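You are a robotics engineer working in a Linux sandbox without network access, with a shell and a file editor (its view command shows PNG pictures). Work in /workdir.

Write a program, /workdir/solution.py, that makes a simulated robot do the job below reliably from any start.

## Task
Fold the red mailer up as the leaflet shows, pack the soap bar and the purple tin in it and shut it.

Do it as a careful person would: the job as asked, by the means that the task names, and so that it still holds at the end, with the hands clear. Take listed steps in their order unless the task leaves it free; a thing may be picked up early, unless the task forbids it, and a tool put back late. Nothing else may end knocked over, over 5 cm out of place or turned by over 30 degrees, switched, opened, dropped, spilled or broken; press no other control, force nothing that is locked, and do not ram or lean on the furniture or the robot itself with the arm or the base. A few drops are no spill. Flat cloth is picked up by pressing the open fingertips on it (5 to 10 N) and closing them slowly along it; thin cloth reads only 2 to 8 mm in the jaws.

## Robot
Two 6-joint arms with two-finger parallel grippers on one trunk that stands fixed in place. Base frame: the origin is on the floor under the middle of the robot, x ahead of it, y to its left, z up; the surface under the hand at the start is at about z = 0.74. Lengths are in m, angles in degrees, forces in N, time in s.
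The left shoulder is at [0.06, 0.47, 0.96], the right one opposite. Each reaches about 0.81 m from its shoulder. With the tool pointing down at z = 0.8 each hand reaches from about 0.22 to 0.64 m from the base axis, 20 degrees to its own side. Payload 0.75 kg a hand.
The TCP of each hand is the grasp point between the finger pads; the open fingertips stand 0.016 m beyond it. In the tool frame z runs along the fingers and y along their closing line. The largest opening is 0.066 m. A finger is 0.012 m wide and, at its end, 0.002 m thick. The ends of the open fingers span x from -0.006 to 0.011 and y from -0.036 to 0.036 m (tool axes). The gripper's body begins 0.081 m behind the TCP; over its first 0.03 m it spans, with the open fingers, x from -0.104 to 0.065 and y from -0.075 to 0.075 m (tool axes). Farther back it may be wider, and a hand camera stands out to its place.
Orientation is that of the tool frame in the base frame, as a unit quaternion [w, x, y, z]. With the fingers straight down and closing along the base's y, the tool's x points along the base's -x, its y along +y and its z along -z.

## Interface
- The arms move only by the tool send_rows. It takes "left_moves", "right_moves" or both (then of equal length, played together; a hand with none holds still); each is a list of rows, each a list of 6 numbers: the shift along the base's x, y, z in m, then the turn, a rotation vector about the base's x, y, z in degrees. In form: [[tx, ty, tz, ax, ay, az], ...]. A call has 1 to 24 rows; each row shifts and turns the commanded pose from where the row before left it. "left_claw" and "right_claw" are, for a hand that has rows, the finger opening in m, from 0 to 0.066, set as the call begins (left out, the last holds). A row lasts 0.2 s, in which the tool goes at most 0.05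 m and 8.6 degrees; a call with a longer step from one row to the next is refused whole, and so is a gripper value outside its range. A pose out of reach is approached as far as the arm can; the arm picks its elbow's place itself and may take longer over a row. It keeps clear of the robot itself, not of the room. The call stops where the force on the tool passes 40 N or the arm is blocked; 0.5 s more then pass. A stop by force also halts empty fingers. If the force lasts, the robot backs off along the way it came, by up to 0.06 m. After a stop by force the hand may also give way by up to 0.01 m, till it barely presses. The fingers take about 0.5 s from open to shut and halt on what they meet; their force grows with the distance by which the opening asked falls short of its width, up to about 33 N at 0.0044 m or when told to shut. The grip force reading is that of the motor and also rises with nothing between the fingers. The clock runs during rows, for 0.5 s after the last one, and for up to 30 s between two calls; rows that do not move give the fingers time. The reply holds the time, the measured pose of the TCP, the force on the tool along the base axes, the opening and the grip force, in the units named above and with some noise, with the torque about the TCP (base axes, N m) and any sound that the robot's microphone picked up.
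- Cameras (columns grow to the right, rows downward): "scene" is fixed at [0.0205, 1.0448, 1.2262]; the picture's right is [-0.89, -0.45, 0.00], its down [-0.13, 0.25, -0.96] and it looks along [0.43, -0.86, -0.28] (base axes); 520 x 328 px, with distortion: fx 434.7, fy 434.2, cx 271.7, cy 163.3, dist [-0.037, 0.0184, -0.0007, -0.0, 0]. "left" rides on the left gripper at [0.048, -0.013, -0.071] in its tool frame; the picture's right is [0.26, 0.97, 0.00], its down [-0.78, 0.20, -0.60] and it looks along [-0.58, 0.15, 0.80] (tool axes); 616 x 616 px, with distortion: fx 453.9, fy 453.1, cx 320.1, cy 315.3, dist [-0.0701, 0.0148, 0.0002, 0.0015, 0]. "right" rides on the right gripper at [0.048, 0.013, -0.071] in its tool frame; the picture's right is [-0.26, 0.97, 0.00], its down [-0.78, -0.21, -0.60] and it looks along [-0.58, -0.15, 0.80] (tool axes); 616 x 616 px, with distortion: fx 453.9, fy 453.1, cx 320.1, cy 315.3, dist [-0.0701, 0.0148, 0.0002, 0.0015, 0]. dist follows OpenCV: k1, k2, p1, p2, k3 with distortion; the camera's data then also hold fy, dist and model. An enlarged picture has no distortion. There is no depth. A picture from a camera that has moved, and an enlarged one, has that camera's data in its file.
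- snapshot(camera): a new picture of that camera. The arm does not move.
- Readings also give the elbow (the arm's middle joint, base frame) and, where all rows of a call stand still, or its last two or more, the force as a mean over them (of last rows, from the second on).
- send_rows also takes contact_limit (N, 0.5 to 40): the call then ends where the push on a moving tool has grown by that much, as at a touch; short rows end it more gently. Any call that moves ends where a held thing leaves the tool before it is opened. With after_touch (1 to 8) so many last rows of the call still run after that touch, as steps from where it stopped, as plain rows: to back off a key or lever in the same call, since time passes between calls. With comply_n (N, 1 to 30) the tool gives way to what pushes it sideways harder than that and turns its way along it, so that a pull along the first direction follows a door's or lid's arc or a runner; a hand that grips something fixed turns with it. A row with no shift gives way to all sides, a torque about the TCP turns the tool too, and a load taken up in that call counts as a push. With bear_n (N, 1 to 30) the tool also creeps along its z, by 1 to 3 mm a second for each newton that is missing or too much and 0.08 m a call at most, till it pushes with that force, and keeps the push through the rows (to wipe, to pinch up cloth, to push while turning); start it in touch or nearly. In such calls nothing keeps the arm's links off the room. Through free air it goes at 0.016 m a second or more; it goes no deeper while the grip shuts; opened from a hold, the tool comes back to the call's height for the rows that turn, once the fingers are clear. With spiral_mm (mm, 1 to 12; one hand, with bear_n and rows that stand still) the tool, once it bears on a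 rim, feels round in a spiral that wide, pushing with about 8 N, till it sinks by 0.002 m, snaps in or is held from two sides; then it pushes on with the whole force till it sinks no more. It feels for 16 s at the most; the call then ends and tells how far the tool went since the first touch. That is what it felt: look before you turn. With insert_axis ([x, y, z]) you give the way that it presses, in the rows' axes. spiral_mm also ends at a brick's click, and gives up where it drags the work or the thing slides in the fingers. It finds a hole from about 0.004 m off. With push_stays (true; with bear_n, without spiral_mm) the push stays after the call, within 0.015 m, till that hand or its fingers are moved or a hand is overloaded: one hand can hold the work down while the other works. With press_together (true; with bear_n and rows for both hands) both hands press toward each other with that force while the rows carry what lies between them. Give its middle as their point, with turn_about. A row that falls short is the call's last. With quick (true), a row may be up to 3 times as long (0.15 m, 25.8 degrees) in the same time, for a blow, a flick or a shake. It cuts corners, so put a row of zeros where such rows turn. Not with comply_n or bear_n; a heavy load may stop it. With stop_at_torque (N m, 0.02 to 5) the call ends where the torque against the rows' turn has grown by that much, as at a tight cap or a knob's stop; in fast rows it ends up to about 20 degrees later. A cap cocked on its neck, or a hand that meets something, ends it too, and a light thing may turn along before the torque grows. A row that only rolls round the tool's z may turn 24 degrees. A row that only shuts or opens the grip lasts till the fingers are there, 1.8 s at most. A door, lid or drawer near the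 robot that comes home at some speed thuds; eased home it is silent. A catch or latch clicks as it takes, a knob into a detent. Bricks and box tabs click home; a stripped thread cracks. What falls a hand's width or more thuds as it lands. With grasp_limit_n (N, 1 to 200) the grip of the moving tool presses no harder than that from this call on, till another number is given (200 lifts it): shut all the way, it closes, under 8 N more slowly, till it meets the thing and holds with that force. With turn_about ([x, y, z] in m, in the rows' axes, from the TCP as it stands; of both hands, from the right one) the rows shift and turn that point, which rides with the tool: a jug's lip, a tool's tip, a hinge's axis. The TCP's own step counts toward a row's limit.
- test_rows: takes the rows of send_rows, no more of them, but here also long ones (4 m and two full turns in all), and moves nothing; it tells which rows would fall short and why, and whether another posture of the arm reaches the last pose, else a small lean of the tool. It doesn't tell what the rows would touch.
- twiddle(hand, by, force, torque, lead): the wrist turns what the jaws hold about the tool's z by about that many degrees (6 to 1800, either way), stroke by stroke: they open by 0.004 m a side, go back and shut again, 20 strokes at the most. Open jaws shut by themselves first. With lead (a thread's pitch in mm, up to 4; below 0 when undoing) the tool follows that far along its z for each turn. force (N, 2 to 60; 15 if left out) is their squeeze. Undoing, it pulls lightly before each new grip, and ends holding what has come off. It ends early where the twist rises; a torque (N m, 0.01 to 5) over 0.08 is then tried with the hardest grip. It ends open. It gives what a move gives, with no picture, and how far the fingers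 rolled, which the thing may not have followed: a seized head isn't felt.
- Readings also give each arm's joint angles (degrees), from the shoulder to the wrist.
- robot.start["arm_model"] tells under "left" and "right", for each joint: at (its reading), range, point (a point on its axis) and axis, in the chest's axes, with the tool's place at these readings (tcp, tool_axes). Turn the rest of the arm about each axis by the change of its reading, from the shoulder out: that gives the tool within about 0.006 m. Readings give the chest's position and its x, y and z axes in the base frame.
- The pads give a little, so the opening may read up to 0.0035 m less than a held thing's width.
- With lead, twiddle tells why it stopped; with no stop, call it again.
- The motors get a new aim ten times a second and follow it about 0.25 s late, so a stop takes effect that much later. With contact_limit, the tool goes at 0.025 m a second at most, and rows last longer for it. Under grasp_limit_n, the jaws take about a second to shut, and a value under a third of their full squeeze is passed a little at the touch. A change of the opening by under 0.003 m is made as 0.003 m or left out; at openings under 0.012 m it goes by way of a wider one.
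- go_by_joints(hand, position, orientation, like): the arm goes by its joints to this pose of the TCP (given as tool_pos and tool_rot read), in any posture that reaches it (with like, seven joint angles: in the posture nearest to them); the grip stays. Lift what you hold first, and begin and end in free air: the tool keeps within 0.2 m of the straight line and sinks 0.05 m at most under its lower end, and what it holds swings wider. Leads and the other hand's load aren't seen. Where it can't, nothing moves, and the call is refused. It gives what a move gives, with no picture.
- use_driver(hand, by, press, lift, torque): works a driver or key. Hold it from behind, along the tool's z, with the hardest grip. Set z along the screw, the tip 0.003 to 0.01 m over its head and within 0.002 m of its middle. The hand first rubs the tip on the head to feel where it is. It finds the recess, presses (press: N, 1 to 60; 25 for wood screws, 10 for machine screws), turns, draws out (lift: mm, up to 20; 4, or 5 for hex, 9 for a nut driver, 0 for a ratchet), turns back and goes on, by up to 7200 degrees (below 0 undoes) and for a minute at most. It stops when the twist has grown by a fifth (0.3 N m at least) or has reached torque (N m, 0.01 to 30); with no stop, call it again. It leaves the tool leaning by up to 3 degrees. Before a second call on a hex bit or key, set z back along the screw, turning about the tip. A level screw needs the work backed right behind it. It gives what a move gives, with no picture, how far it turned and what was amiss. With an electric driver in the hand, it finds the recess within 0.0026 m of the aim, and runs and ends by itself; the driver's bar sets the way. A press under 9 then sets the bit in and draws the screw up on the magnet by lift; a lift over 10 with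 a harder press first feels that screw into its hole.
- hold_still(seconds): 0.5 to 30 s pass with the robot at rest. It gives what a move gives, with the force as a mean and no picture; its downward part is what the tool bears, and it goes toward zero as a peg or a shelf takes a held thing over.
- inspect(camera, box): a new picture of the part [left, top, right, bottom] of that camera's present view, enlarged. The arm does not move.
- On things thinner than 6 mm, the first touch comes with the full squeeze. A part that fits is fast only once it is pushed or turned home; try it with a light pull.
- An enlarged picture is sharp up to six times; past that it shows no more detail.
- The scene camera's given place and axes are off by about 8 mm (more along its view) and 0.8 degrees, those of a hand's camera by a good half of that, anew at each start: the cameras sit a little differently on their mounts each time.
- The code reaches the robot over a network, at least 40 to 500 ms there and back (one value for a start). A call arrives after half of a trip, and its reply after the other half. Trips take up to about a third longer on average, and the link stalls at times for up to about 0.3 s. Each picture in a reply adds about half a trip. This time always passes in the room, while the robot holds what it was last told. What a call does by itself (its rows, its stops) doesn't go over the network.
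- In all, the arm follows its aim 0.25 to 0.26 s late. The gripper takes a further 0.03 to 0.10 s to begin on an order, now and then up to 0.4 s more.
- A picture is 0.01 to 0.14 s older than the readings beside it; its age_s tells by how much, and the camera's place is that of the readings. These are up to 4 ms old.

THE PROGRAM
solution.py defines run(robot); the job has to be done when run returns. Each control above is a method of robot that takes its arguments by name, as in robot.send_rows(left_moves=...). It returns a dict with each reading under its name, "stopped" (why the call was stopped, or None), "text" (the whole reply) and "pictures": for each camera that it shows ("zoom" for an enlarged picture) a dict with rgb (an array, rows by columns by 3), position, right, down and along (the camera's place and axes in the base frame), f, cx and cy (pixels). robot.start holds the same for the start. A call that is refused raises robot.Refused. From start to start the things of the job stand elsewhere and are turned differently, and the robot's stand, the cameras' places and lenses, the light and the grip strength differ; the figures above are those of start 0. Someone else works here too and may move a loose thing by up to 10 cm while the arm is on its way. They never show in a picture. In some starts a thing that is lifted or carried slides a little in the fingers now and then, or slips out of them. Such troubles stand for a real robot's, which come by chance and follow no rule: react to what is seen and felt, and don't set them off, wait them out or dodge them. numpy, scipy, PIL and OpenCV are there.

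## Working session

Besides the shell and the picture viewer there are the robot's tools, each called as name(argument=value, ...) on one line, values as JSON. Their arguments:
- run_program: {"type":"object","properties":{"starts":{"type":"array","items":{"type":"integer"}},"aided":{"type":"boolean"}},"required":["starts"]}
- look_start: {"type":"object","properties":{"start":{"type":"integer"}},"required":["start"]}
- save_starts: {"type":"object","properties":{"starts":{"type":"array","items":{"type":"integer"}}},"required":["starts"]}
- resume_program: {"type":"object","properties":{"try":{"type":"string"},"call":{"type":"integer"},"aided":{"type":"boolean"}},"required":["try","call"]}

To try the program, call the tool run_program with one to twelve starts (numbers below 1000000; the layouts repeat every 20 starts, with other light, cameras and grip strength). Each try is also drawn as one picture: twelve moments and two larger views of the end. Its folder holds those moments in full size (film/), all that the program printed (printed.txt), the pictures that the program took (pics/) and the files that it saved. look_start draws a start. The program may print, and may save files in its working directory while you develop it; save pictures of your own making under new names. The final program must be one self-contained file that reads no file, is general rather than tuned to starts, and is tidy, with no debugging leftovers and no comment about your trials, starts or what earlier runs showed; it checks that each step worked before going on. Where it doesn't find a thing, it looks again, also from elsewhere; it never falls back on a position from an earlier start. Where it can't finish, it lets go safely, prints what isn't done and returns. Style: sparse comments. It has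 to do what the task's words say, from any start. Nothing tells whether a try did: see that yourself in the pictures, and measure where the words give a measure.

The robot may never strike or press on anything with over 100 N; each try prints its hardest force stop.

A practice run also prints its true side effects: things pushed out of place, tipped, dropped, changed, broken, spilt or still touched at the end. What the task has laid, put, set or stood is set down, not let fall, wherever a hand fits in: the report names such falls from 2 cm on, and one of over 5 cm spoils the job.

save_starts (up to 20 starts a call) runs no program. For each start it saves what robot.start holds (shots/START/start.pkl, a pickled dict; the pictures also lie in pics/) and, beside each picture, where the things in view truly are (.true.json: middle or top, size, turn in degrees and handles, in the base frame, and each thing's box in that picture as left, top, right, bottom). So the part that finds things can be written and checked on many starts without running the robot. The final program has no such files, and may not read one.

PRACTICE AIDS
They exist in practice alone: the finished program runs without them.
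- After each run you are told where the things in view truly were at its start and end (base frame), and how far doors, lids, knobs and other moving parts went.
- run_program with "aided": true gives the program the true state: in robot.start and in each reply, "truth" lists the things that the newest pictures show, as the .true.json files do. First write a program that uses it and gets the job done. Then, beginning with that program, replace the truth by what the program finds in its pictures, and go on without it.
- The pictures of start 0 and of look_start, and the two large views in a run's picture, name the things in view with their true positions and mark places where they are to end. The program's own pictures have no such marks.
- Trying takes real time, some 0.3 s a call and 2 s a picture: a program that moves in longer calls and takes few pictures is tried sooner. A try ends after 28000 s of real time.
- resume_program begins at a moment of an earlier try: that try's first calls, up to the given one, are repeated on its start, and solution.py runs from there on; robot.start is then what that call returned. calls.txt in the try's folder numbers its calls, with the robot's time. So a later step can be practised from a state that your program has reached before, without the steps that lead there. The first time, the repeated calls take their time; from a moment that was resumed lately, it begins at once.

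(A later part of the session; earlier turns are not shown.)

```bash
cd /workdir; sed -n 420,900p dev/job.py
```

```text
    def start_front(self):
        self.hold_for_front()
        self.expect = {'F': 1}
        self.prise(self.right, self.edge('front', -108.5, 26, (-1, 0)), self.box.tool(0, 7, 90), (6, 16, 28, 42), 14, 3)
        self.withdraw(self.right, UP * 0.005, 0.03)
        self.box.angle['front'] = 25

    def fold_front(self):
        """Hook a finger under the front wall and fold it well past upright, so that it springs back to stand."""
        box, hand, now = self.box, self.right, self.box.angle['front']
        self.hold_for_front()
        keys = [(10, box.tool(35, 16, 92)), (70, box.tool(60, 12, 70)), (140, box.tool(70, 22, 65))]
        y = finger(keys[0][1], box.way(-1, 0, 0))

        def place(a):
            R, A = turned(keys, a), {'front': a}
            low = box.at(-108.5, -22, 0, 'front', A)
            low = low + R[:, 2] * min(0.014, low[2] - box.at(0, 0, 4)[2])
            return at_tip(R, low + (box.at(-96, -22, -1, 'front', A) - low) * np.interp(a, (65, 95), (0, 1)), y)

        def push(a):
            axes = box.frame('front', {'front': a})[:3, :3]
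            return axes[:, 0] * np.interp(a, (50, 80), (4, 0)) + axes[:, 2] * (1 + a / 45)
        self.press(self.left, -UP, 24)
        if now > 70:
            self.peak['front'] += min((85.5 - now) / 0.6, 7)
        first = max(12, now - 22)
        start = shifted(place(first), box.way(-0.004, 0, 0))
        self.travel({hand: shifted(start, UP * 0.05)}, grip={hand: OPEN})
        self.go({hand: start})
        near(self, 'down', hand, y)
        self.arms.move({hand: place(first)}, push={hand: push(0) * 0.7}, speed=0.03)
        near(self, 'under', hand, y)
        self.expect = {'F': 1}
        self.swing(hand, place, [first] + [a for a in (30, 50, 70, 95, 120, 135) if a > first + 5], y, push)
        self.bottom_out(hand, place(self.peak['front']), 'front', y, 155)
        self.withdraw(hand, UP * 0.03 + box.way(-0.02, 0, 0))
        note(self, 'off', True, F=85)
        self.let_go()
        box.angle.update({'front': 85, 'left front ear': -8, 'right front ear': -8})

    def start_wing(self):
        box = self.box
        self.hold(self.left, 160, 40, box.tool(-70, 36, 4))
        self.expect = {'rW': 1}
        self.prise(self.right, self.edge('right wing', 162, -122, (0, -1)), box.tool(90, 8, 0), (7, 20, 35, 52), 9, 3)
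        self.withdraw(self.right, UP * 0.005)
        self.let_go()
        box.angle['right wing'] = 28

    def on_wing(self, hand, angles, skew, u=163, v=98):
        """Pose with the fingers astride the lid wing, pointing at its crease."""
        wing = hand.side + ' wing'
        R = self.box.frame(wing, angles)[:3, :3] @ rot(UP, -hand.sign * skew) @ aim((0, -hand.sign, 0), (-1, 0, 0))
        return at_tip(R, self.box.at(u, hand.sign * v, BOARD / 2, wing, angles))

    def lift_back(self):
        """Raise the back wall and the lid by the right wing."""
        box, hand = self.box, self.right
        self.hold(self.left, -14, 8, box.tool(-53, 19, 177))

        def place(a):
            return self.on_wing(hand, {'back': a, 'right wing': np.interp(a, (15, 60, 97), (38, 24, 18))}, 14, 170)
        R = self.on_wing(hand, {'back': 0, 'right wing': 35}, 14)[:3, :3]
        y = finger(R, -UP)
        start = at_tip(R, box.at(170, -130, 6), y)
        self.travel({hand: shifted(start, UP * 0.05)}, grip={hand: OPEN})
        self.go({hand: start})
        note(self, 'beside', True)
        self.arms.move({hand: at_tip(R, box.at(170, -101, 6), y)}, speed=0.04)
        near(self, 'under', hand, y, True, rW=30)
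        for opening in (0.044, 0.022):
            self.arms.move({hand: blend(hand.goal, place(8), 0.4)}, grip={hand: opening}, speed=0.04)
        self.arms.move({hand: place(8)}, grip={hand: 0}, speed=0.04, rest=3)
        near(self, 'pinched', hand, 0, True, B=8, rW=38)
        self.expect = {'B': 1}
        self.swing(hand, place, (8, 25, 50, 75, 97), 0, lambda a: box.frame('back', {'back': a})[:3, 2] * a / 40)
        self.arms.wait(6)
        state(self)
        hand.trim = np.zeros(3)
        self.arms.move({hand: [place(80), place(57)]}, push={hand: (0, 0, 0)}, speed=0.1)
        note(self, 'back', B=57, rW=26)
        self.arms.move({}, grip={hand: 0.025}, rest=2)
        self.travel({hand: drawn_back(hand.goal, 0.05)})
        note(self, 'off', True)
        self.let_go()
        box.angle['back'] = 51

    def hold_left_flap(self, force=16):
        self.hold(self.left, -17, 127, self.box.tool(-85, 38, 120), force)

    def fold_back(self):
        box, hand, now = self.box, self.right, self.box.angle['back']
        self.hold_left_flap(20)
        keys = [(50, box.tool(111, 67, 98)), (110, box.tool(140, 50, 138))]

        def place(a):
            u, v = np.interp(a, (130, 142), (126, 108)), np.interp(a, (50, 95), (-68, -62))
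            return at_tip(turned(keys, a), box.at(u, v, -4, 'lid', {'back': a}))
        if now > 70:
            self.peak['back'] += min((86.5 - now) / 0.6, 7)
        self.enter(hand, place(now - 8), 0, 0.08)
        note(self, 'beside', True)
        self.expect = {'B': 1}
        self.swing(hand, place, [now - 8] + [a for a in (75, 100, 118, 130, 136, 142) if a > now], 0, lambda a: box.frame('back', {'back': a})[:3, 2] * a / 45)
        self.bottom_out(hand, place(self.peak['back']), 'back', 0, 170)
        self.ease_back(hand, [place(a) for a in (130, 115, 100, 85, 72)])
        note(self, 'back', B=85)
        self.withdraw(hand, box.way(0, -0.01, 0), 0.07)
        note(self, 'off', True)
        self.let_go()
        box.angle.update({'back': 86, 'left back ear': -8, 'right back ear': -8})

    def fold_ear(self, hand, wall):
        box, s, end = self.box, hand.sign, 1 if wall == 'back' else -1
        ear = '%s %s ear' % (hand.side, wall)
        now = min(box.angle[ear], 60)
        self.hold(self.other(hand), 0, -s * 118, box.tool(s * 90, 30, 0))
        tools = ((-105, 47, -100), (-79, 59, -57)) if end > 0 else ((-92, 43, -20), (-99, 51, 20))
        keys = [(a, box.tool(s * toward, tilt, s * look)) for a, (toward, tilt, look) in zip((0, 148), tools)]

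        def place(a):
            # Bearing low and rising keeps the wall from leaning in, which would jam the ear on the floor.
            height = np.interp(a, (now - 10, max(60, now + 20), 120), (8, 19, 23))
            return at_tip(turned(keys, a), box.at(end * (54 + height), s * 123, -4, ear, {ear: a, wall: np.interp(a, (0, 70), (78, 68))}))
        away = -box.frame(ear, {ear: now})[:3, 2]
        self.enter(hand, shifted(place(now - 10), away * (0.016, 0.016, 0) + UP * 0.002), 0, 0.07)
        note(self, 'beside')
        self.expect = {SHORT[ear]: 1}
        stops = [now - 10] + [a for a in (20, 45, 70, 95, 120, 140, 152) if a > now + 5]
        self.arms.move({hand: place(now - 10)}, speed=0.05)
        self.swing(hand, place, stops, 0, lambda a: box.frame(ear, {ear: a})[:3, 2] * a / 90)
        self.arms.wait(8)
        state(self)
        self.ease_back(hand, [place(a) for a in (135, 120, 105, 90, 75)])
        self.withdraw(hand, box.way(0, s * 0.01, 0), 0.09)
        note(self, 'off', True, **{SHORT[ear]: 88})
        box.angle.update({ear: 90, wall: 72})

    def stand_front(self):
        """Folding the ears lets the walls sag; push the front one up again."""
        box, hand = self.box, self.right
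        self.hold_left_flap()

        def place(a):
            return at_tip(box.tool(62, 18, 72), box.at(-101, -30, -3, 'front', {'front': a}))
        self.enter(hand, place(box.angle['front'] - 14), 0, 0.08)
        note(self, 'beside')
        self.expect = {'F': 1}
        self.swing(hand, place, (box.angle['front'] - 14, 85, 95), 0, lambda a: box.frame('front', {'front': a})[:3, 2] * a / 30)
        self.arms.wait(2)
        self.ease_back(hand, [place(84), place(70)])
        note(self, 'back', F=85)
        self.withdraw(hand, box.way(0, -0.01, 0), 0.08)
        box.angle['front'] = 85

    def stand_back(self):
        """Stand the back wall up again by the right wing, and bend that straight."""
        box, hand = self.box, self.right
        self.hold_left_flap()

        def place(a, wing):
            return self.on_wing(hand, {'back': a, 'right wing': wing}, 18, 168)
        self.enter(hand, place(box.angle['back'], box.angle['right wing'] - 6), OPEN, 0.06)
        note(self, 'astride', True)
        self.arms.move({}, grip={hand: 0}, rest=3)
        self.arms.move({hand: [place(88, 10), place(92, -10), place(94, -24)]}, speed=0.05)
        near(self, 'bent', hand, 0, True, B=94, rW=-24)
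        self.arms.wait(5)
        self.arms.move({hand: place(87, 0)}, speed=0.05)
        near(self, 'eased', hand, 0, False, B=86, rW=0)
        self.release(hand, 0.05)
        note(self, 'off', True)
        self.let_go()
        box.angle.update({'back': 86, 'right wing': 0})

    def jaws(self, s, lower, upper, u=-1):
        """Pose and opening that put the two fingertips at these (v, w) beside the side wall `s`."""
        box = self.box
        a, b = box.at(u, s * lower[0], lower[1]), box.at(u, s * upper[0], upper[1])
        tilt = np.degrees(np.arctan2(upper[1] - lower[1], lower[0] - upper[0]))
        R = box.tool(-s * 90, tilt, 0)
        pitch = np.interp(tilt, (0, 12, 34), (22, 17, 0)) * np.sign(np.cross(R[:, 1], R[:, 2]) @ box.way(1, 0, 0))
        return at_tip(rot(R[:, 1], pitch) @ R, (a + b) / 2), np.linalg.norm(a - b)

    def hold_floor(self, hand):
        self.hold(hand, -9, hand.sign * 22, self.box.tool(-hand.sign * 45, 16, hand.sign * 89))

    def start_side(self, hand):
        s, inner = hand.sign, hand.side + ' inner'
        self.hold_floor(self.other(hand))
        self.expect = {SHORT[inner]: 1}
        self.prise(hand, self.edge(inner, -10, s * 202.5, (0, s)), self.box.tool(-s * 90, 7, 0), (7, 20, 40, 62), 9, 2)
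        self.withdraw(hand, UP * 0.005 + self.box.way(0, s * 0.015, 0), 0.03)
        self.box.angle[inner] = 30

    def lift_side(self, hand):
        """Slip a finger under the raised end of the side flap and stand the outer wall up."""
        s, side, box = hand.sign, hand.side + ' ', self.box
        self.hold_floor(self.other(hand))
        keys = [(20, box.tool(-s * 90, 50, 0)), (90, box.tool(-s * 90, 48, 0))]
        y = finger(keys[0][1], -UP)
        start = at_tip(keys[0][1], box.at(-10, s * 203, 6), y)
        self.travel({hand: shifted(start, box.way(0, s * 0.01, 0.04))}, grip={hand: OPEN})
        self.go({hand: start})
        note(self, 'beside', True)
        self.arms.move({hand: at_tip(keys[0][1], box.at(-10, s * 160, 8), y)}, push={hand: box.way(0, -s * 1, 0)}, speed=0.04)
        near(self, 'wedge', hand, y, True, **{side[0] + 'O': 10, side[0] + 'I': 30})

        def place(a):
            return at_tip(turned(keys, a), box.at(-10, s * 163, -1, side + 'inner', {side + 'outer': a, side + 'top': 4, side + 'inner': 29}), y)
        self.expect = {side[0] + 'O': 1}
        self.swing(hand, place, (2, 18, 50, 80, 94), y, lambda a: box.frame(side + 'outer', {side + 'outer': a})[:3, 2] * a / 45)
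        self.arms.wait(5)
        state(self)
        self.ease_back(hand, [place(70), place(45)])
        note(self, 'back', **{side[0] + 'O': 50})
        self.withdraw(hand, box.way(0, s * 0.01, 0), 0.09)
        note(self, 'off', True)
        box.angle[side + 'outer'] = 50

    def roll_side(self, hand):
        s, side, box, arms = hand.sign, hand.side + ' ', self.box, self.arms
        # Angles of the three creases, how far out the upper finger bears, and where the lower one is.
        keys = np.array([(40, 0, 25, 10, 165, 22), (92, 3, 28, 10, 100, 36), (92, 45, 32, 10, 93, 35), (92, 88, 35, 10, 91, 34),
                         (90, 90, 48, 24, 91, 32), (90, 88, 62, 36, 91, 22), (90, 88, 66, 47, 91, 12)], float)

        def place(t):
            outer, top, inner, far, v, w = (np.interp(t, range(len(keys)), column) for column in keys.T)
            angles = {side + 'outer': outer, side + 'top': top, side + 'inner': inner}
            upper = apply(inv(box.place), box.at(0, s * (150 + far), 0, side + 'inner', angles)) * 1000
            return self.jaws(s, (v, w), (s * upper[1], upper[2])), box.frame(side + 'inner', angles)[:3, 2], angles
        self.hold_floor(self.other(hand))
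        (start, opening), _, _ = place(0)
        clicks = arms.clicks
        self.travel({hand: shifted(start, box.way(0, s * 0.03, 0.03))}, grip={hand: opening})
        self.go({hand: start})
        note(self, 'open', True)
        for t in (0.5, 1, 1.5, 2, 2.5, 3, 3.5, 4, 4.5, 5, 6):
            (goal, opening), way, angles = place(t)
            arms.move({hand: goal}, grip={hand: opening}, push={hand: way * np.interp(t, (0, 1, 1.5, 3, 4, 5), (1, 3, 6, 6, 3, 0)) * (np.abs(UP) if t > 2.7 else 1)}, speed=0.05)
            hand.catch_up(0, gain=0.5)
            near(self, 'roll %.1f' % t, hand, 0, t in (1, 2, 3, 4, 5), **{SHORT[k]: a for k, a in angles.items()})
            if t == 3:
                self.let_go()
                self.park(self.other(hand))
                near(self, 'alone', hand)
        hand.trim = np.zeros(3)
        for opening in (0.022, 0.016, 0.011, 0):
            arms.move({hand: self.jaws(s, (90, 14), (90 - max(opening * 1000, 10), 14))[0]}, grip={hand: opening}, rest=2)
            near(self, 'pinch', hand, 0, opening == 0, **{side[0] + 'T': 90, side[0] + 'I': 90})
        for limit, down in ((8, 14), (5, 14), (3, 14)):
            arms.move({hand: shifted(hand.goal, -UP * 0.003)}, grip={hand: 0}, push={hand: -UP * down}, rest=3, grasp_limit_n=limit)
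            near(self, 'ease %d' % limit, hand, 0, True)
            if arms.clicks > clicks:
                break
        hand.trim = np.zeros(3)
        arms.move({}, grip={hand: 0.025}, push={hand: (0, 0, 0)}, rest=3, grasp_limit_n=200)
        near(self, 'open', hand, 0, True)
        self.travel({hand: [shifted(hand.goal, box.way(0, 0, 0.03)), shifted(hand.goal, box.way(-0.018, 0, 0.07))]})
        note(self, 'off', True)
        if arms.clicks > clicks:
            home = {side + 'outer': 90, side + 'top': 81, side + 'inner': 98, side + 'front ear': 90, side + 'back ear': 90}
            box.angle.update(home)
            box.locked |= set(home)
        else:
            box.angle.update({side + 'outer': 55, side + 'top': 48, side + 'inner': 55})

    def over_box(self, u, v, w):
        return at_tip(self.box.tool(0, 17, 180), self.box.at(u, v, w))

    def lies_inside(self, hand, name):
        """Look into the box for a thing, and note where it lies."""
        box, s = self.box, hand.sign
        floor = patch(apply(box.place, block(np.array([0.1, 0.15, 0]))))
        self.travel({hand: self.over_box(-22, s * 27, 106)}, grip={hand: OPEN}, rest=1)
        seen = find_item(self.shots(hand), name, floor, TABLE + BOARD / 1000)
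        log('inside', name, None if seen is None else (sv((inv(box.place) @ seen)[:2, 3] * 1000), yaw_of(inv(box.place) @ seen)))
        if seen is not None:
            self.packed[name] = inv(box.place) @ seen
        return seen is not None

    def free_slot(self, side):
        """Where on the box's floor the next thing has room, or else on top of the first."""
        if not self.packed:
            return side * 27, 0
        first = next(iter(self.packed.values()))
        across = apply(first, block(ITEM))[:, 1] * 1000
        v = min(across.min() - 33, -27) if first[1, 3] > 0 else max(across.max() + 33, 27)
        return (v, 0) if abs(v) < 44 else (np.clip(first[1, 3] * 1000, -27, 27), ITEM[2] * 1000)

    def pack(self, name):
        box, items = self.box, self.table.items
        self.let_go()
        if items[name] is None:
            for hand in self.arms.hands:
                self.park()
                if self.lies_inside(hand, name):
                    return
        taken = self.pick(name, (17,))
        if taken is None:
            return self.set_aside(name, self.table.needed(box, [box.place]))
        hand, s = taken[0], taken[0].sign
        v, w = self.free_slot(s)
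        lane = [self.over_box(*p) for p in ((-5, s * 265, 44), (-12, s * 165, 46), (-14, s * 128, 80), (-11, v, 80))]
        self.carry(hand, name, [shifted(hand.goal, UP * 0.018)] + lane, self.over_box(5, v, w + BOARD + 7))
        items[name] = None
        if not self.lies_inside(hand, name):
            self.packed[name] = flat_pose(0.005, v / 1000, 0)

    def clamp(self, hand):
        """Hold the box by a finished side wall."""
        if self.holder is hand:
            return
        self.let_go()
        self.park(self.other(hand))

        def spot():
            return at_tip(self.box.tool(0, 18, 180), self.box.at(-27, hand.sign * 85, 44))
        self.travel({hand: drawn_back(spot(), 0.06)}, grip={hand: 0.03})
        self.confirm(self.other(hand))
        self.go({hand: spot()})
        self.arms.move({}, grip={hand: 0}, rest=3)
        self.holder, self.held_at = hand, 'wall'
        note(self, 'clamp')
        self.confirm(self.other(hand))

    def crease(self, hand, flap, spot, axes, peak):
        """Pinch a flap of the lid and twist it about its crease."""
        box, arms = self.box, self.arms
        self.clamp(self.other(hand))

        def place(a):
            angles = {flap: a, 'lid': -a / 18}
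            return at_tip(box.frame(flap, angles)[:3, :3] @ axes, box.at(*spot, BOARD / 2, flap, angles))
        self.enter(hand, place(box.angle[flap]), OPEN, 0.06)
        note(self, 'astride', True)
        arms.move({}, grip={hand: 0}, rest=3)
        self.expect = {SHORT[flap]: 1}
        self.swing(hand, place, np.linspace(box.angle[flap], peak, 4))
        arms.wait(8)
        state(self)
        hand.trim = np.zeros(3)
        arms.move({hand: [place(peak * t) for t in (0.85, 0.7, 0.58)]})
        note(self, 'back', **{SHORT[flap]: peak * .58})
        self.release(hand, 0.06)
        note(self, 'off', True)
        box.angle[flap] = 0.58 * peak

    def crease_tuck(self, hand):
        self.crease(hand, 'tuck', (242, hand.sign * 54), aim(heading(-hand.sign * 106), (-1, 0, 0)), 100)

    def crease_wing(self, hand):
        self.crease(hand, hand.side + ' wing', (176, hand.sign * 107), aim(heading(-hand.sign * 143), (1, 0, 0)), 85)

    def overfold(self, hand, flap, spot, along, look, stops):
        """One finger sweeps a flap of the lid over; past square the other one backs the lid, and they squeeze."""
        box, arms = self.box, self.arms
        self.clamp(self.other(hand))
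        lid = box.frame('lid', {'lid': -3})

        def place(a):
            front = box.at(*spot, 0, flap, {flap: a, 'lid': -3})
            depth = apply(inv(lid), front)[2] if a > 92 else 0.038
            return astride(front - lid[:3, 2] * depth, front, lid[:3, :3] @ along, lid[:3, :3] @ look)
        stops = (box.angle[flap] - 32,) + stops
        self.enter(hand, *place(stops[0]), 0.07)
        note(self, 'behind', True)
        for first, last in zip(stops, stops[1:]):
            arms.move({hand: [place(a)[0] for a in np.linspace(first, last, 4)[1:]]}, grip={hand: place(last)[1]}, speed=0.04)
            hand.catch_up(gain=0.6)
            near(self, 'at %d' % last, hand, 0, last in (90, stops[-1]), **{SHORT[flap]: last})
        arms.wait(10)
        state(self)
        hand.trim = np.zeros(3)
        for a in np.array([0.87, 0.7, 0.5]) * stops[-1]:
            arms.move({hand: place(a)[0]}, grip={hand: place(a)[1]})
            near(self, 'back %d' % a, hand, 0, False, **{SHORT[flap]: max(a, stops[-1] * .6)})
        self.travel({hand: drawn_back(hand.goal, 0.06)})
        note(self, 'off', True)
        box.angle[flap] = 0.615 * stops[-1]

    def fold_tuck(self, hand):
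        self.overfold(hand, 'tuck', (251, hand.sign * 24), heading(180 + hand.sign * 34), (0, hand.sign, 0), (65, 90, 108, 125))

    def fold_wing(self, hand):
        self.overfold(hand, hand.side + ' wing', (172, hand.sign * 113), heading(-hand.sign * 102), (1, 0, 0), (65, 90, 110, 130, 143, 152))

    def shut(self):
        box, arms, hand = self.box, self.arms, self.right
        self.let_go()
        self.look()
        stop = at_tip(box.tool(-64, 51, 40), box.at(-68, 44, 41))
        lane = [shifted(stop, box.way(-0.02, 0.08, 0.06)), shifted(stop, box.way(-0.012, 0, 0))]
        self.travel({self.left: lane}, grip={self.left: 0})
        self.go({self.left: stop})

        def place(a, tuck=None, opening=OPEN):
            behind = box.at(np.interp(a, (0, 50), (195, 186)), 8, -1, 'lid', {'lid': a})
            ahead = behind + box.way(-opening, 0, 0) if tuck is None else box.at(241, 8, -1, 'tuck', {'lid': a, 'tuck': tuck})
            return astride(behind, ahead, box.way(*leaning(90, 19)), box.way(0, 1, 0))
        start = place(box.angle['lid'] - 8)[0]
        self.travel({hand: shifted(start, UP * 0.04)}, grip={hand: OPEN})
        self.go({hand: start})
        note(self, 'behind', True)
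        y = finger(start[:3, :3], box.way(1, 0, 0))
        self.expect = {'lid': 1}
        self.swing(hand, lambda a: place(a)[0], (box.angle['lid'] - 8, 15, 32, 42), y)
        goal, opening = place(46, 45)
        hand.trim = np.zeros(3)
        for width in np.linspace(OPEN, opening, 3):
            arms.move({hand: shifted(goal, -goal[:3, 1] * np.sign(y) * (width - opening) / 2)}, grip={hand: width}, speed=0.06)
        near(self, 'astride', hand, 0, True, lid=46)
        for a, tuck in ((47, 70), (48, 90), (50, 108), (62, 108), (73, 106)):
            goal, opening = place(a, tuck)
            arms.move({hand: goal}, grip={hand: opening}, push={hand: -UP * max(a - 50, 0) / 12}, speed=0.04, rest=1)
            hand.catch_up(gain=0.6)
            near(self, 'guide %d' % a, hand, 0, True, lid=a, tuck=max(tuck, 74))
        y *= opening / OPEN
        arms.move({hand: [at_tip(blend(goal, start, t)[:3, :3], apply(place(73 + 7 * t, None, opening)[0], TIP + (0, y, 0)), y) for t in np.arange(1, 6) / 5]}, speed=0.06)
        near(self, 'upright', hand, y, True, lid=81)
        for a, force in ((87, 6), (92, 12)):
            arms.move({hand: place(a, None, opening)[0]}, push={hand: -UP * force}, speed=0.03, rest=1)
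            near(self, 'shut', hand, y, True, lid=a, tuck=90)
        arms.wait(12)
        state(self)
        self.withdraw(hand, UP * 0.03)
        note(self, 'off', True)
        self.park(hand)
        self.travel({self.left: lane[::-1]})
        arms.wait(5)
        note(self, 'later', True)
        box.angle.update({'lid': 91, 'tuck': 88})

    def astray(self, patience):
        """Whether the mailer lies too far from the work place; half folded it is harder to move."""
        off = gap(self.box.place, self.table.work)
        slack = patience * (2.3 if self.box.angle['front'] > 10 and not self.box.locked else 1)
        return np.linalg.norm(off[:3]) > 0.009 * slack or abs(np.degrees(off[5])) > 3.5 * slack

    def plan(self):
        """The steps: what each does, how, the creases it may move and their ranges, and how to tell that it is done."""
        a, L, R = self.box.angle, self.left, self.right

        def ears(wall):
            return {'%s %s ear' % (side, wall): (-36, 4) for side in SIDES}

        def beyond(crease, angle):
            return lambda: a[crease] > angle
        yield 'raise the front wall', (self.start_front,), {'front': (0, 60)}, beyond('front', 15)
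        yield 'fold the front wall', (self.fold_front,), {'front': (10, 100), **ears('front')}, beyond('front', 82.5)
        yield 'raise the right wing', (self.start_wing,), {'right wing': (0, 50)}, beyond('right wing', 18)
        yield 'raise the back wall', (self.lift_back,), {'back': (0, 70), 'right wing': (0, 50)}, beyond('back', 38)
        yield 'fold the back wall', (self.fold_back,), {'back': (30, 100), **ears('back')}, beyond('back', 83.5)
        for hand in (R, L):
            for wall in ('back', 'front'):
                ear = '%s %s ear' % (hand.side, wall)
                yield 'fold the ' + ear, (self.fold_ear, hand, wall), {wall: (56, 100), ear: (-60, 110)}, beyond(ear, 80)
        yield 'stand the front wall', (self.stand_front,), {'front': (60, 96)}, beyond('front', 81)
        yield 'stand the back wall', (self.stand_back,), {'back': (60, 96), 'right wing': (-20, 36)}, lambda: a['back'] > 81 and a['right wing'] < 12
        for hand in (L, R):
            outer, inner = hand.side + ' outer', hand.side + ' inner'
            yield 'raise the %s flap' % hand.side, (self.start_side, hand), {inner: (0, 50)}, beyond(inner, 12)
            yield 'stand the %s wall' % hand.side, (self.lift_side, hand), {outer: (0, 70), inner: (0, 50)}, beyond(outer, 38)
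            yield 'lock the %s wall' % hand.side, (self.roll_side, hand), {outer: (42, 94)}, lambda: outer in self.box.locked
        for name in ITEMS:
            yield 'pack the ' + name, (self.pack, name), {}, lambda: name in self.packed
        yield 'crease the tuck flap', (self.crease_tuck, R), {'tuck': (0, 80)}, beyond('tuck', 45)
        for hand in (R, L):
            wing = hand.side + ' wing'
            yield 'crease the ' + wing, (self.crease_wing, hand), {wing: (-10, 70)}, beyond(wing, 38)
            yield 'fold the ' + wing, (self.fold_wing, hand), {wing: (40, 110)}, beyond(wing, 88)
        yield 'fold the tuck flap', (self.fold_tuck, L), {'tuck': (40, 100)}, beyond('tuck', 69)
        yield 'shut the lid', (self.shut,), {'lid': (0, 96), 'tuck': (50, 100)}, beyond('lid', 86)

    def in_the_way(self):
        if 'right outer' in self.box.locked:
            return None
        needed = self.table.needed(self.box, self.table.way_to_work(self.box))
        return next(((name, needed) for name, place in self.table.items.items() if place is None or (needed & item_patch(place, -0.004)).any()), None)
```

```bash
cd /workdir; cat dev/hand.py dev/x1.py dev/dbg.py dev/mk.sh dev/sm.sh
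```

```text
PLAY = np.radians([0.16, 0.5, 0.45, 0.2, 0.25, 0.18])
STIFFNESS = np.array([170.0, 270.0, 450.0, 70.0, 280.0, 50.0])
TIP = np.array([0.0025, 0.0, 0.016])
OPEN = 0.066
# The gripper's rail, bracket, camera and wrist, as spans in mm along the tool's axes.
BODY = [((-37, 33), (-75, 75), (-100, -72)), ((-110, -30), (-22, 22), (-137, -90)),
        ((33, 65), (-28, 28), (-95, -68)), ((-33, 33), (-33, 33), (-240, -100))]


def lattice(spans, step):
    return np.stack(np.meshgrid(*[np.linspace(a, b, int((b - a) / step) + 2) for a, b in spans]), -1).reshape(-1, 3) / 1000


def finger_hulls(opening, margin):
    for s in (1, -1):
        yield np.array([(x + np.sign(x) * margin, s * (opening * 500 + y + m), z)
                        for xs, ys, z in (((-4, 9), (0, 2.5), 16.5 + margin), ((-19, 23), (4, 23), -30), ((-25, 28), (6, 27), -60))
                        for x in xs for y, m in zip(ys, (-margin, margin))]) / 1000


def blend(A, B, t):
    return pose(from_rotvec(rotvec(B[:3, :3] @ A[:3, :3].T) * t) @ A[:3, :3], A[:3, 3] + (B[:3, 3] - A[:3, 3]) * t)


def gap(A, B):
    return np.r_[B[:3, 3] - A[:3, 3], rotvec(B[:3, :3] @ A[:3, :3].T)]


def shifted(T, d):
    return pose(T[:3, :3], T[:3, 3] + d)


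def at_tip(R, p, y=0.0):
    """Pose of the TCP that puts the fingertip lying `y` along the closing line at `p`."""
    return pose(R, np.asarray(p, float) - R @ (TIP + (0, y, 0)))


class Hand:
    """One arm: its calibration, and the command that makes its soft joints reach a wanted pose."""

    def __init__(self, start, side):
        self.side = side
        self.sign = 1 if side == 'left' else -1
        self.chain = Chain(start, side)
        self.offset, self.mount = np.zeros(6), np.eye(4)
        # What the joints fall short by: a fixed shift, joint biases, droop under the arm's weight, and play.
        self.sag = np.r_[np.zeros(12), np.radians([0, 2.3, 0.3, 2, 1.5, 0]), np.ones(6)]
        self.sag_cov = np.diag(np.r_[np.zeros(6), np.radians([0.3] * 6 + [0, 0.7, 0.7, 1.5, 1.5, 0]), [0.3] * 6] ** 2)
        self.opening = start[side + '_width']
        self.take(start)
        self.resume()

    def take(self, reply):
        s = self.side
        self.read = read_pose(reply, s)
        self.q = self.chain.solve(self.read, np.array(reply[s + '_joint angles'])[self.chain.keep])[0]
        self.force = np.array(reply.get(s + '_mean force', reply[s + '_contact_force']))
        self.width = reply[s + '_width']

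    def pose(self):
        return self.chain.frames(self.q + self.offset)[0]

    def tip(self, y=0.0):
        return apply(self.pose(), TIP + (0, y, 0))

    def miss(self, y=0.0):
        return self.tip(y) - apply(self.goal, TIP + (0, y, 0))

    def posture(self, T):
        """Joint angles for a pose, with the wrist unflipped and clear of its stops."""
        wrist = T[:3, 3] - 0.205 * T[:3, 2] - self.chain.point[0]
        tries = [self.chain.solve(T, [-np.degrees(np.arctan2(wrist[1], wrist[0])), 30, 70, 0, 70, roll]) for roll in (0, -120, 120)]
        return min(tries, key=lambda t: t[1] * 1000 + abs(t[0][3]) / 90 + abs(t[0][5]) / 400)[0]

    def ease(self, T):
        """Degrees that the arm keeps from its stops, from full stretch and from a straight wrist."""
        if np.linalg.norm(T[:3, 3] - 0.205 * T[:3, 2] - self.chain.point[0]) > 0.62:
            return -90.0
        q, (low, high) = self.posture(T), self.chain.range.T
        if np.abs(gap(self.chain.frames(q)[0], T)).max() > 0.001:
            return -90.0
        return min((q - low).min(), (high - q).min(), q[2] - low[2] - 15, abs(q[4]) - 10)

    def parts(self):
        return [apply(self.pose(), part) for part in list(finger_hulls(self.width, 4)) + [lattice(spans, 999) for spans in BODY]]

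    def route(self, poses):
        """Straight lines for the fingertip, with the wrist turning the way that its stops allow."""
        path, A, p = [], self.goal, self.q_goal + self.offset
        for B in poses:
            q = self.posture(B)
            n = int(np.abs(q - p).max() / 15) + 1
            for t in np.arange(1, n) / n:
                path.append(at_tip(self.chain.frames(p + (q - p) * t)[0][:3, :3], apply(A, TIP) * (1 - t) + apply(B, TIP) * t))
            path.append(B)
            A, p = B, q
        return path

    def loaded(self):
        return np.linalg.norm(self.force) > 10

    def catch_up(self, y=0.0, way=None, gain=0.8):
        """Lead the command by what the fingertip lags, in all directions or along `way`."""
        lag = -self.miss(y)
        self.trim = self.trim + gain * (lag if way is None else way * (lag @ way))
        self.trim /= max(1.0, np.linalg.norm(self.trim) / 0.02)

    def sag_map(self, T, J):
        shift = np.eye(6)
        shift[3:, 3:] = T[:3, :3]
        play = PLAY + np.radians([0, 1.45, 0, 0, 0, 0]) * np.abs(J[2])
        return np.hstack([shift, J, -J * J[2], -J * play * self.sense])

    def learn(self):
        T, J = self.chain.jacobian(self.q)
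        M = self.sag_map(T, J)
        self.sag_cov[6:12, 6:12] += np.eye(6) * np.radians(0.07) ** 2
        S = M @ self.sag_cov @ M.T + J @ J.T * np.radians(0.2) ** 2 + np.eye(6) * 1e-8
        G = self.sag_cov @ M.T @ np.linalg.inv(S)
        self.sag += G @ (gap(self.command, T) - M @ self.sag)
        self.sag_cov -= G @ M @ self.sag_cov

    def led(self, T, lead):
        return pose(from_rotvec(lead[3:]) @ T[:3, :3], T[:3, 3] + lead[:3])

    def resume(self):
        """At the start and after a stopped call the command is not known, only where the hand is."""
        self.goal, self.q_goal, self.q_led = self.pose(), self.q.copy(), self.q.copy()
        self.sense, self.push, self.trim = np.zeros(6), np.zeros(3), np.zeros(3)
        T, J = self.chain.jacobian(self.q)
        self.command = self.led(T, -self.sag_map(T, J) @ self.sag)
        self.sag_cov[:6, :6] += np.diag(np.r_[[0.005] * 3, np.radians([1.5] * 3)] ** 2)

    def row(self, goal, push):
        q, miss = self.chain.solve(goal, self.q_goal + self.offset)
        if miss > 0.003:
            raise Trouble('the %s hand cannot reach %s' % (self.side, np.round(goal[:3, 3], 3)))
        q -= self.offset
        T, J = self.chain.jacobian(q)
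        strain = J.T @ np.r_[push, np.cross(T[:3, :3] @ TIP, push)] / STIFFNESS
        q_led = q + np.degrees(strain)
        self.sense = np.clip(self.sense + (q_led - self.q_led) / 0.15, -1, 1)
        self.goal, self.q_goal, self.q_led, self.push = goal, q, q_led, push
        step = gap(self.command, self.led(shifted(T, self.trim), J @ strain - self.sag_map(T, J) @ self.sag))
        step /= max(1.0, np.linalg.norm(step[:3]) / 0.049, np.degrees(np.linalg.norm(step[3:])) / 8.5)
        self.command = self.led(self.command, step)
        return [float(x) for x in np.r_[step[:3], np.degrees(step[3:])]]


class Trouble(Exception):
    pass


class Stopped(Trouble):
    pass


class Arms:
    def __init__(self, robot):
        self.robot = robot
        self.left, self.right = (Hand(robot.start, s) for s in SIDES)
        self.hands = (self.left, self.right)
        self.clicks = 0

    def move(self, paths, speed=0.15, grip=None, push=None, rest=0, free=False, **extra):
        """Play lists of poses, one list for each hand; the push goes over to `push` on the way."""
        grip, push = grip or {}, push or {}
        for h in paths if free else ():
            h.trim = np.zeros(3)
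        paths = {h: [h.goal] + (p if isinstance(p, list) else [p]) for h, p in paths.items()}
        for h in list(grip) + list(push):
            paths.setdefault(h, [h.goal, h.goal])
        marks = {}
        for h, p in paths.items():
            d = [gap(a, b) for a, b in zip(p, p[1:])]
            marks[h] = np.cumsum([0] + [max(np.linalg.norm(x[:3]) / (0.2 * speed), np.degrees(np.linalg.norm(x[3:])) / 6, 1e-6) for x in d])
        n = int(np.ceil(max([m[-1] for m in marks.values()] + [np.linalg.norm(push[h] - h.push) / 3 for h in push] + [1])))
        plan = {}
        for h, p in paths.items():
            first, last = h.push, np.array(push.get(h, h.push), float)
            plan[h] = []
            for t in list(np.arange(1, n + 1) / n) + [1.0] * rest:
                s = np.interp(t * marks[h][-1], marks[h], np.arange(len(p)))
                i = min(int(s), len(p) - 2)
                plan[h].append((blend(p[i], p[i + 1], s - i), first + (last - first) * t))
        for h, w in grip.items():
            h.opening = w
        self.play(plan, dict({h.side + '_claw': float(w) for h, w in grip.items()}, **extra))
        if free:
            for h in paths:
                if not h.loaded():
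                    h.learn()

    def play(self, plan, extra):
        """Send (pose, push) steps. Springy card in the jaws can end a call early; then go on from there."""
        for _ in range(40):
            rows = {h.side + '_moves': [h.row(*step) for step in steps[:24]] for h, steps in plan.items()}
            self.take(self.robot.send_rows(**rows, **extra))
            why = self.reply['stopped'] or next((key for key in self.reply if 'out of reach' in key), None)
            done, extra = 24, {}
            if why:
                kept = {h: (h.goal, h.push, h.trim) for h in self.hands}
                for h in self.hands:
                    h.resume()
                if 'left the tool' not in why:
                    raise Stopped(why)
                done = int(re.search(r'row (\d+)', why).group(1)) - 1
                length = max(len(steps) for steps in plan.values())
                for h, (goal, push, h.trim) in kept.items():
                    plan.setdefault(h, [(goal, push)] * length)
                    extra[h.side + '_claw'] = float(h.opening)
            plan = {h: steps[done:] for h, steps in plan.items() if steps[done:]}
            if not plan:
                return
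        raise Stopped('the move is stopped again and again')

    def wait(self, seconds):
        self.take(self.robot.hold_still(seconds=seconds))

    def take(self, reply):
        self.reply = reply
        self.clicks += 'click' in reply['text']
        for h in self.hands:
            h.take(reply)

    def settle(self, hands, within=0.0012, tries=3):
        for _ in range(tries):
            off = [h for h in hands if np.linalg.norm(h.miss()) > within and not h.loaded()]
            if not off:
                return
            for h in off:
                h.q_led = h.q.copy()
            self.move({h: h.goal for h in off}, rest=1, free=True)

def run(robot):
    global JOB, LOUD
    LOUD = 1
    JOB = job = Job(robot); L, R = job.arms.hands
    def begin():
        if DRY:
            job.box.place = flat_pose(*WHERE, .74); job.table = pickle.load(open('/tmp/table%s.pkl' % os.environ.get('TB', '0'), 'rb'))[1]; job.table.work = job.box.place
            job.lies_inside = lambda *a: False; job.shots = lambda *a: []; job.in_place = lambda *a: True; job.holds = lambda h: True
            job.table.items = {'soap bar': flat_pose(.62, .2, 0, .74), 'purple tin': flat_pose(.64, -.25, 30, .74)}
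            globals()['find_item'] = lambda shots, name, within: job.table.items[name]
            for k in ('checked', 'judge', 'track'): globals()[k] = lambda *a: None
            job.park(); job.arms.trace = []
        else: job.survey()
    def todo():
        yield begin
        for step in job.plan(): yield lambda: job.do(*step)
    stages(job, todo())
    note(job, "end", True)
WHERE = eval(os.environ.get('WHERE', '(.365, 0, -7)'))


import pickle, os
np.set_printoptions(suppress=True, linewidth=200, precision=1)
LOGF = open('log.txt', 'w')
def log(*a):
    print('%d:' % REC.n, *a, file=LOGF, flush=True)
TRUE = {'front wall': 'front', 'back wall': 'back', 'lid': 'lid', 'tuck flap': 'tuck'}
SHORT = {'front': 'F', 'back': 'B', 'lid': 'lid', 'tuck': 'tuck'}
for s_, c_ in (('left ', 'l'), ('right ', 'r')):
    for a_, b_, d_ in (('front ear', 'front ear', 'Fe'), ('back ear', 'back ear', 'Be'), ('outer wall', 'outer', 'O'), ('wall top', 'top', 'T'), ('inner wall', 'inner', 'I'), ('lid wing', 'wing', 'W')):
        TRUE[s_ + a_] = s_ + b_; SHORT[s_ + b_] = c_ + d_
def truth(reply):
    T = {t['name']: t for t in reply['truth']}
    ang = {TRUE[n[11:]]: t['now'] for n, t in T.items() if n[11:] in TRUE}
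    if 'red mailer' not in T: return None, ang, None, T
    m = T['red mailer']
    P, Q = [(0, 0)], [m['centre'][:2]]
    for n, p in (('front wall', (-54, 0)), ('back wall', (54, 0)), ('left outer wall', (0, 88.3)), ('right outer wall', (0, -88.3))):
        if 'red mailer ' + n in T: P.append(p); Q.append(T['red mailer ' + n]['pivot'][:2])
    P, Q = np.array(P) / 1000, np.array(Q); p, q = P - P.mean(0), Q - Q.mean(0)
    yaw = m['yaw'] + 90
    if len(P) > 3: yaw = yaw + np.clip(wrap(np.degrees(np.arctan2((p[:, 0] * q[:, 1] - p[:, 1] * q[:, 0]).sum(), (p * q).sum())) - yaw), -.45, .45)
    c = Q.mean(0) - rot((0, 0, 1), yaw)[:2, :2] @ P.mean(0)
    return flat_pose(c[0], c[1], yaw, 0.74), ang, m, T
def sv(a, n=1):
    return '(' + ' '.join('%.*f' % (n, x) for x in a) + ')'
def show(job, tag, hands=None, more=''):
    s = str(tag); arms = job.arms; B = job.box.place
    for h in hands or [h for h in arms.hands if h.tip()[2] < 0.9]:
        p = apply(inv(B), h.tip()); g = apply(inv(B), apply(h.goal, TIP))
        s += ' | %s %s e%s F%s w%.1f' % (h.side[0], sv(p * 1000, 0), sv((p - g) * 1000, 0), sv(h.force, 0), h.width * 1000)
    r = arms.reply
    extra = [l for l in r['text'].split('\n') if not any(l.startswith(k) for k in ('time', 'left_', 'right_', 'chest', 'left joints', 'right joints', 'stops so far'))]
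    log(s, more, extra or '', r['stopped'] or '')
def true_now(job):
    """true place (in the program's frame) and angles; stale ones are marked"""
    if not REC.fresh: return None, ''
    B, A, m, T = truth(dict(truth=REC.fresh)); old = truth(dict(truth=list(REC.things.values())))[1]
    hide = getattr(job, 'said', {}); job.said = dict(hide, **old)
    s = ' '.join('%s=%.0f' % (v, A[k]) for k, v in SHORT.items() if k in A and abs(A[k] - hide.get(k, 0)) > .9)
    job.said.update({k: hide.get(k, 0) for k in A if abs(A[k] - hide.get(k, 0)) <= .9})
    if B is not None and hasattr(job, 'G'):
        d = inv(job.box.place) @ job.G @ B
        s = 'box %s %.1f ' % (sv(d[:2, 3] * 1000, 0), yaw_of(d)) + ('tilt %d ' % m['tilt'] if m['tilt'] > 1 else '') + s
    return B, s
def state(job, *a, **k):
    log('   ', true_now(job)[1])
def zoom(job, p=(0, 0, 50), r=0.17):
    p = job.box.at(*p)
    v = View(job.robot.start['pictures']['scene'])
    c = v.project(np.array(p)); d = r * v.K[0, 0] / np.linalg.norm(v.T[:3, 3] - p)
    box = [max(0, c[0] - d), max(0, c[1] - d * .7), min(519, c[0] + d), min(327, c[1] + d * .7)]
    return job.robot.inspect(camera='scene', box=[int(x) for x in box])
DRY = False
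LOUD = 1
def note(job, tag, pic=False, **expect):
    """dev: log the state; in a dry run, check clearances with the expected angles"""
    if DRY: return job.arms.check(tag, expect, pic)
    show(job, tag, None, true_now(job)[1])
    if pic and LOUD > 1: zoom(job)
def near(job, tag, hand, y=0.0, pic=False, **expect):
    if DRY: return job.arms.check(tag, expect, pic)
    B = job.box.place; p = apply(inv(B), hand.tip(y)); g = apply(inv(B), apply(hand.goal, TIP + (0, y, 0)))
    r = job.arms.reply
    extra = [l for l in r['text'].split('\n') if not any(l.startswith(k) for k in ('time', 'left_', 'right_', 'chest', 'left joints', 'right joints', 'stops so far'))]
    log(tag, hand.side[0], sv(p * 1000), 'e' + sv((p - g) * 1000, 0), 'F' + sv(B[:3, :3].T @ hand.force, 0), 'w%.0f' % (hand.width * 1000), true_now(job)[1], extra or '', r['stopped'] or '')
    if pic and LOUD > 1: zoom(job)

def stages(job, todo):
    """dev: run the stages, saving a checkpoint after each; on a resume go on from the checkpoint"""
    first = 0
    if not DRY and REC.saved:
        first, hands, box, more = REC.saved
        for h, d in zip(job.arms.hands, hands): h.__dict__.update(d)
        job.box.__dict__.update(box); job.__dict__.update(more); job.table = Table.__new__(Table); job.table.__dict__.update(more['table']); job.arms.reply = dict(text='', stopped=None); REC.things.update(more['things']); job.holder = job.holder and getattr(job, job.holder)
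    for i, f in enumerate(todo):
        if i < first: continue
        f()
        if not DRY:
            more = {k: v for k, v in job.__dict__.items() if k not in ('robot', 'arms', 'left', 'right', 'box')}; more['table'] = job.table.__dict__; more['things'] = REC.things; more['holder'] = job.holder and job.holder.side
            pickle.dump((i + 1, [{k: v for k, v in h.__dict__.items() if k != 'chain'} for h in job.arms.hands], job.box.__dict__, more), open('ck%d.pkl' % REC.n, 'wb'))
            log('==== ck', i, getattr(job, 'stage', ''), 't=%d' % job.arms.reply.get('time', 0), 'cpu=%d' % __import__('time').process_time())

KEPT = open('shots.pkl', 'wb')
def keep(job, shots):
    """dev: store the shots with what the program believed and the truth"""
    n = REC.n
    pickle.dump(dict(n=n, stage=getattr(job, 'stage', ''), place=job.box.place, angle=dict(job.box.angle), truth=list(REC.things.values()), G=getattr(job, 'G', None), loose=getattr(job, 'loose', {}),
        shots=[dict(side=s.hand.side, call=n - len(shots) + 1 + i, T=s.T, open=np.packbits(s.open > 0), tint=getattr(s.hand, 'tint', None)) for i, s in enumerate(shots)]), KEPT); KEPT.flush()
def checked(job, name, seen):
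    t = REC.things.get(name); t = t and job.G @ flat_pose(t['centre'][0], t['centre'][1], t['yaw'], t['centre'][2] - .009); was = job.table.items[name]
    f = lambda P: 'none' if P is None else '%s %.0f' % (sv(P[:3, 3], 3), yaw_of(P) % 180)
    log('item', name, 'was', f(was), 'seen', f(seen), 'true', f(t))
def judge(job, share, tag='LOOK'):
    s, A = '', {}
    if REC.fresh:
        B = truth(dict(truth=REC.fresh))[0]; A = truth(dict(truth=list(REC.things.values())))[1]
        if not hasattr(job, 'G'): job.G = job.box.place @ inv(B); log('gauge', sv((job.box.place - B)[:2, 3] * 1000), yaw_of(job.G))
        if B is not None: d = inv(job.box.place) @ job.G @ B; s = 'err %s %.1f' % (sv(d[:2, 3] * 1000, 0), yaw_of(d))
    a = job.box.angle; loose = getattr(job, 'loose', {}) if tag == 'LOOK' else {}
    log(tag, '%.2f' % share, sv(job.box.place[:2, 3], 3), '%.1f' % yaw_of(job.box.place), s, ' '.join('%s=%.0f' % (v, a[k]) + ('/%.0f' % A[k] if k in A and abs(A[k] - a[k]) > 1.5 else '') for k, v in SHORT.items() if k in loose or tag == 'LOOK' and k in A and abs(A[k] - a[k]) > 4))
#!/bin/bash
cd /workdir; cat dev/base.py dev/cam.py dev/hand.py dev/box.py dev/shape.py dev/eyes.py dev/table.py dev/dbg.py "$@" dev/rec.py > solution.py; python3 -m py_compile solution.py
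#!/bin/bash
# sm.sh RUN: per start, the repeated steps, troubles and the end
for d in /workdir/runs/$1_*; do echo "== $(basename $d) $(grep '====' $d/log.txt | tail -1 | sed 's/==== //')"
grep -E 'STEP.* [0-9]$|TROUBLE|^[^ ]*(Error|Trouble|Stopped)|: slide|: aside' $d/log.txt | sed -E 's/^([0-9]+): (slide|aside).*/\1 \2/; s/: STEP / /; s/ the / /g; s/<run_path>.//' | cut -c1-${W:-90} | tr '\n' ';'; echo; done
```

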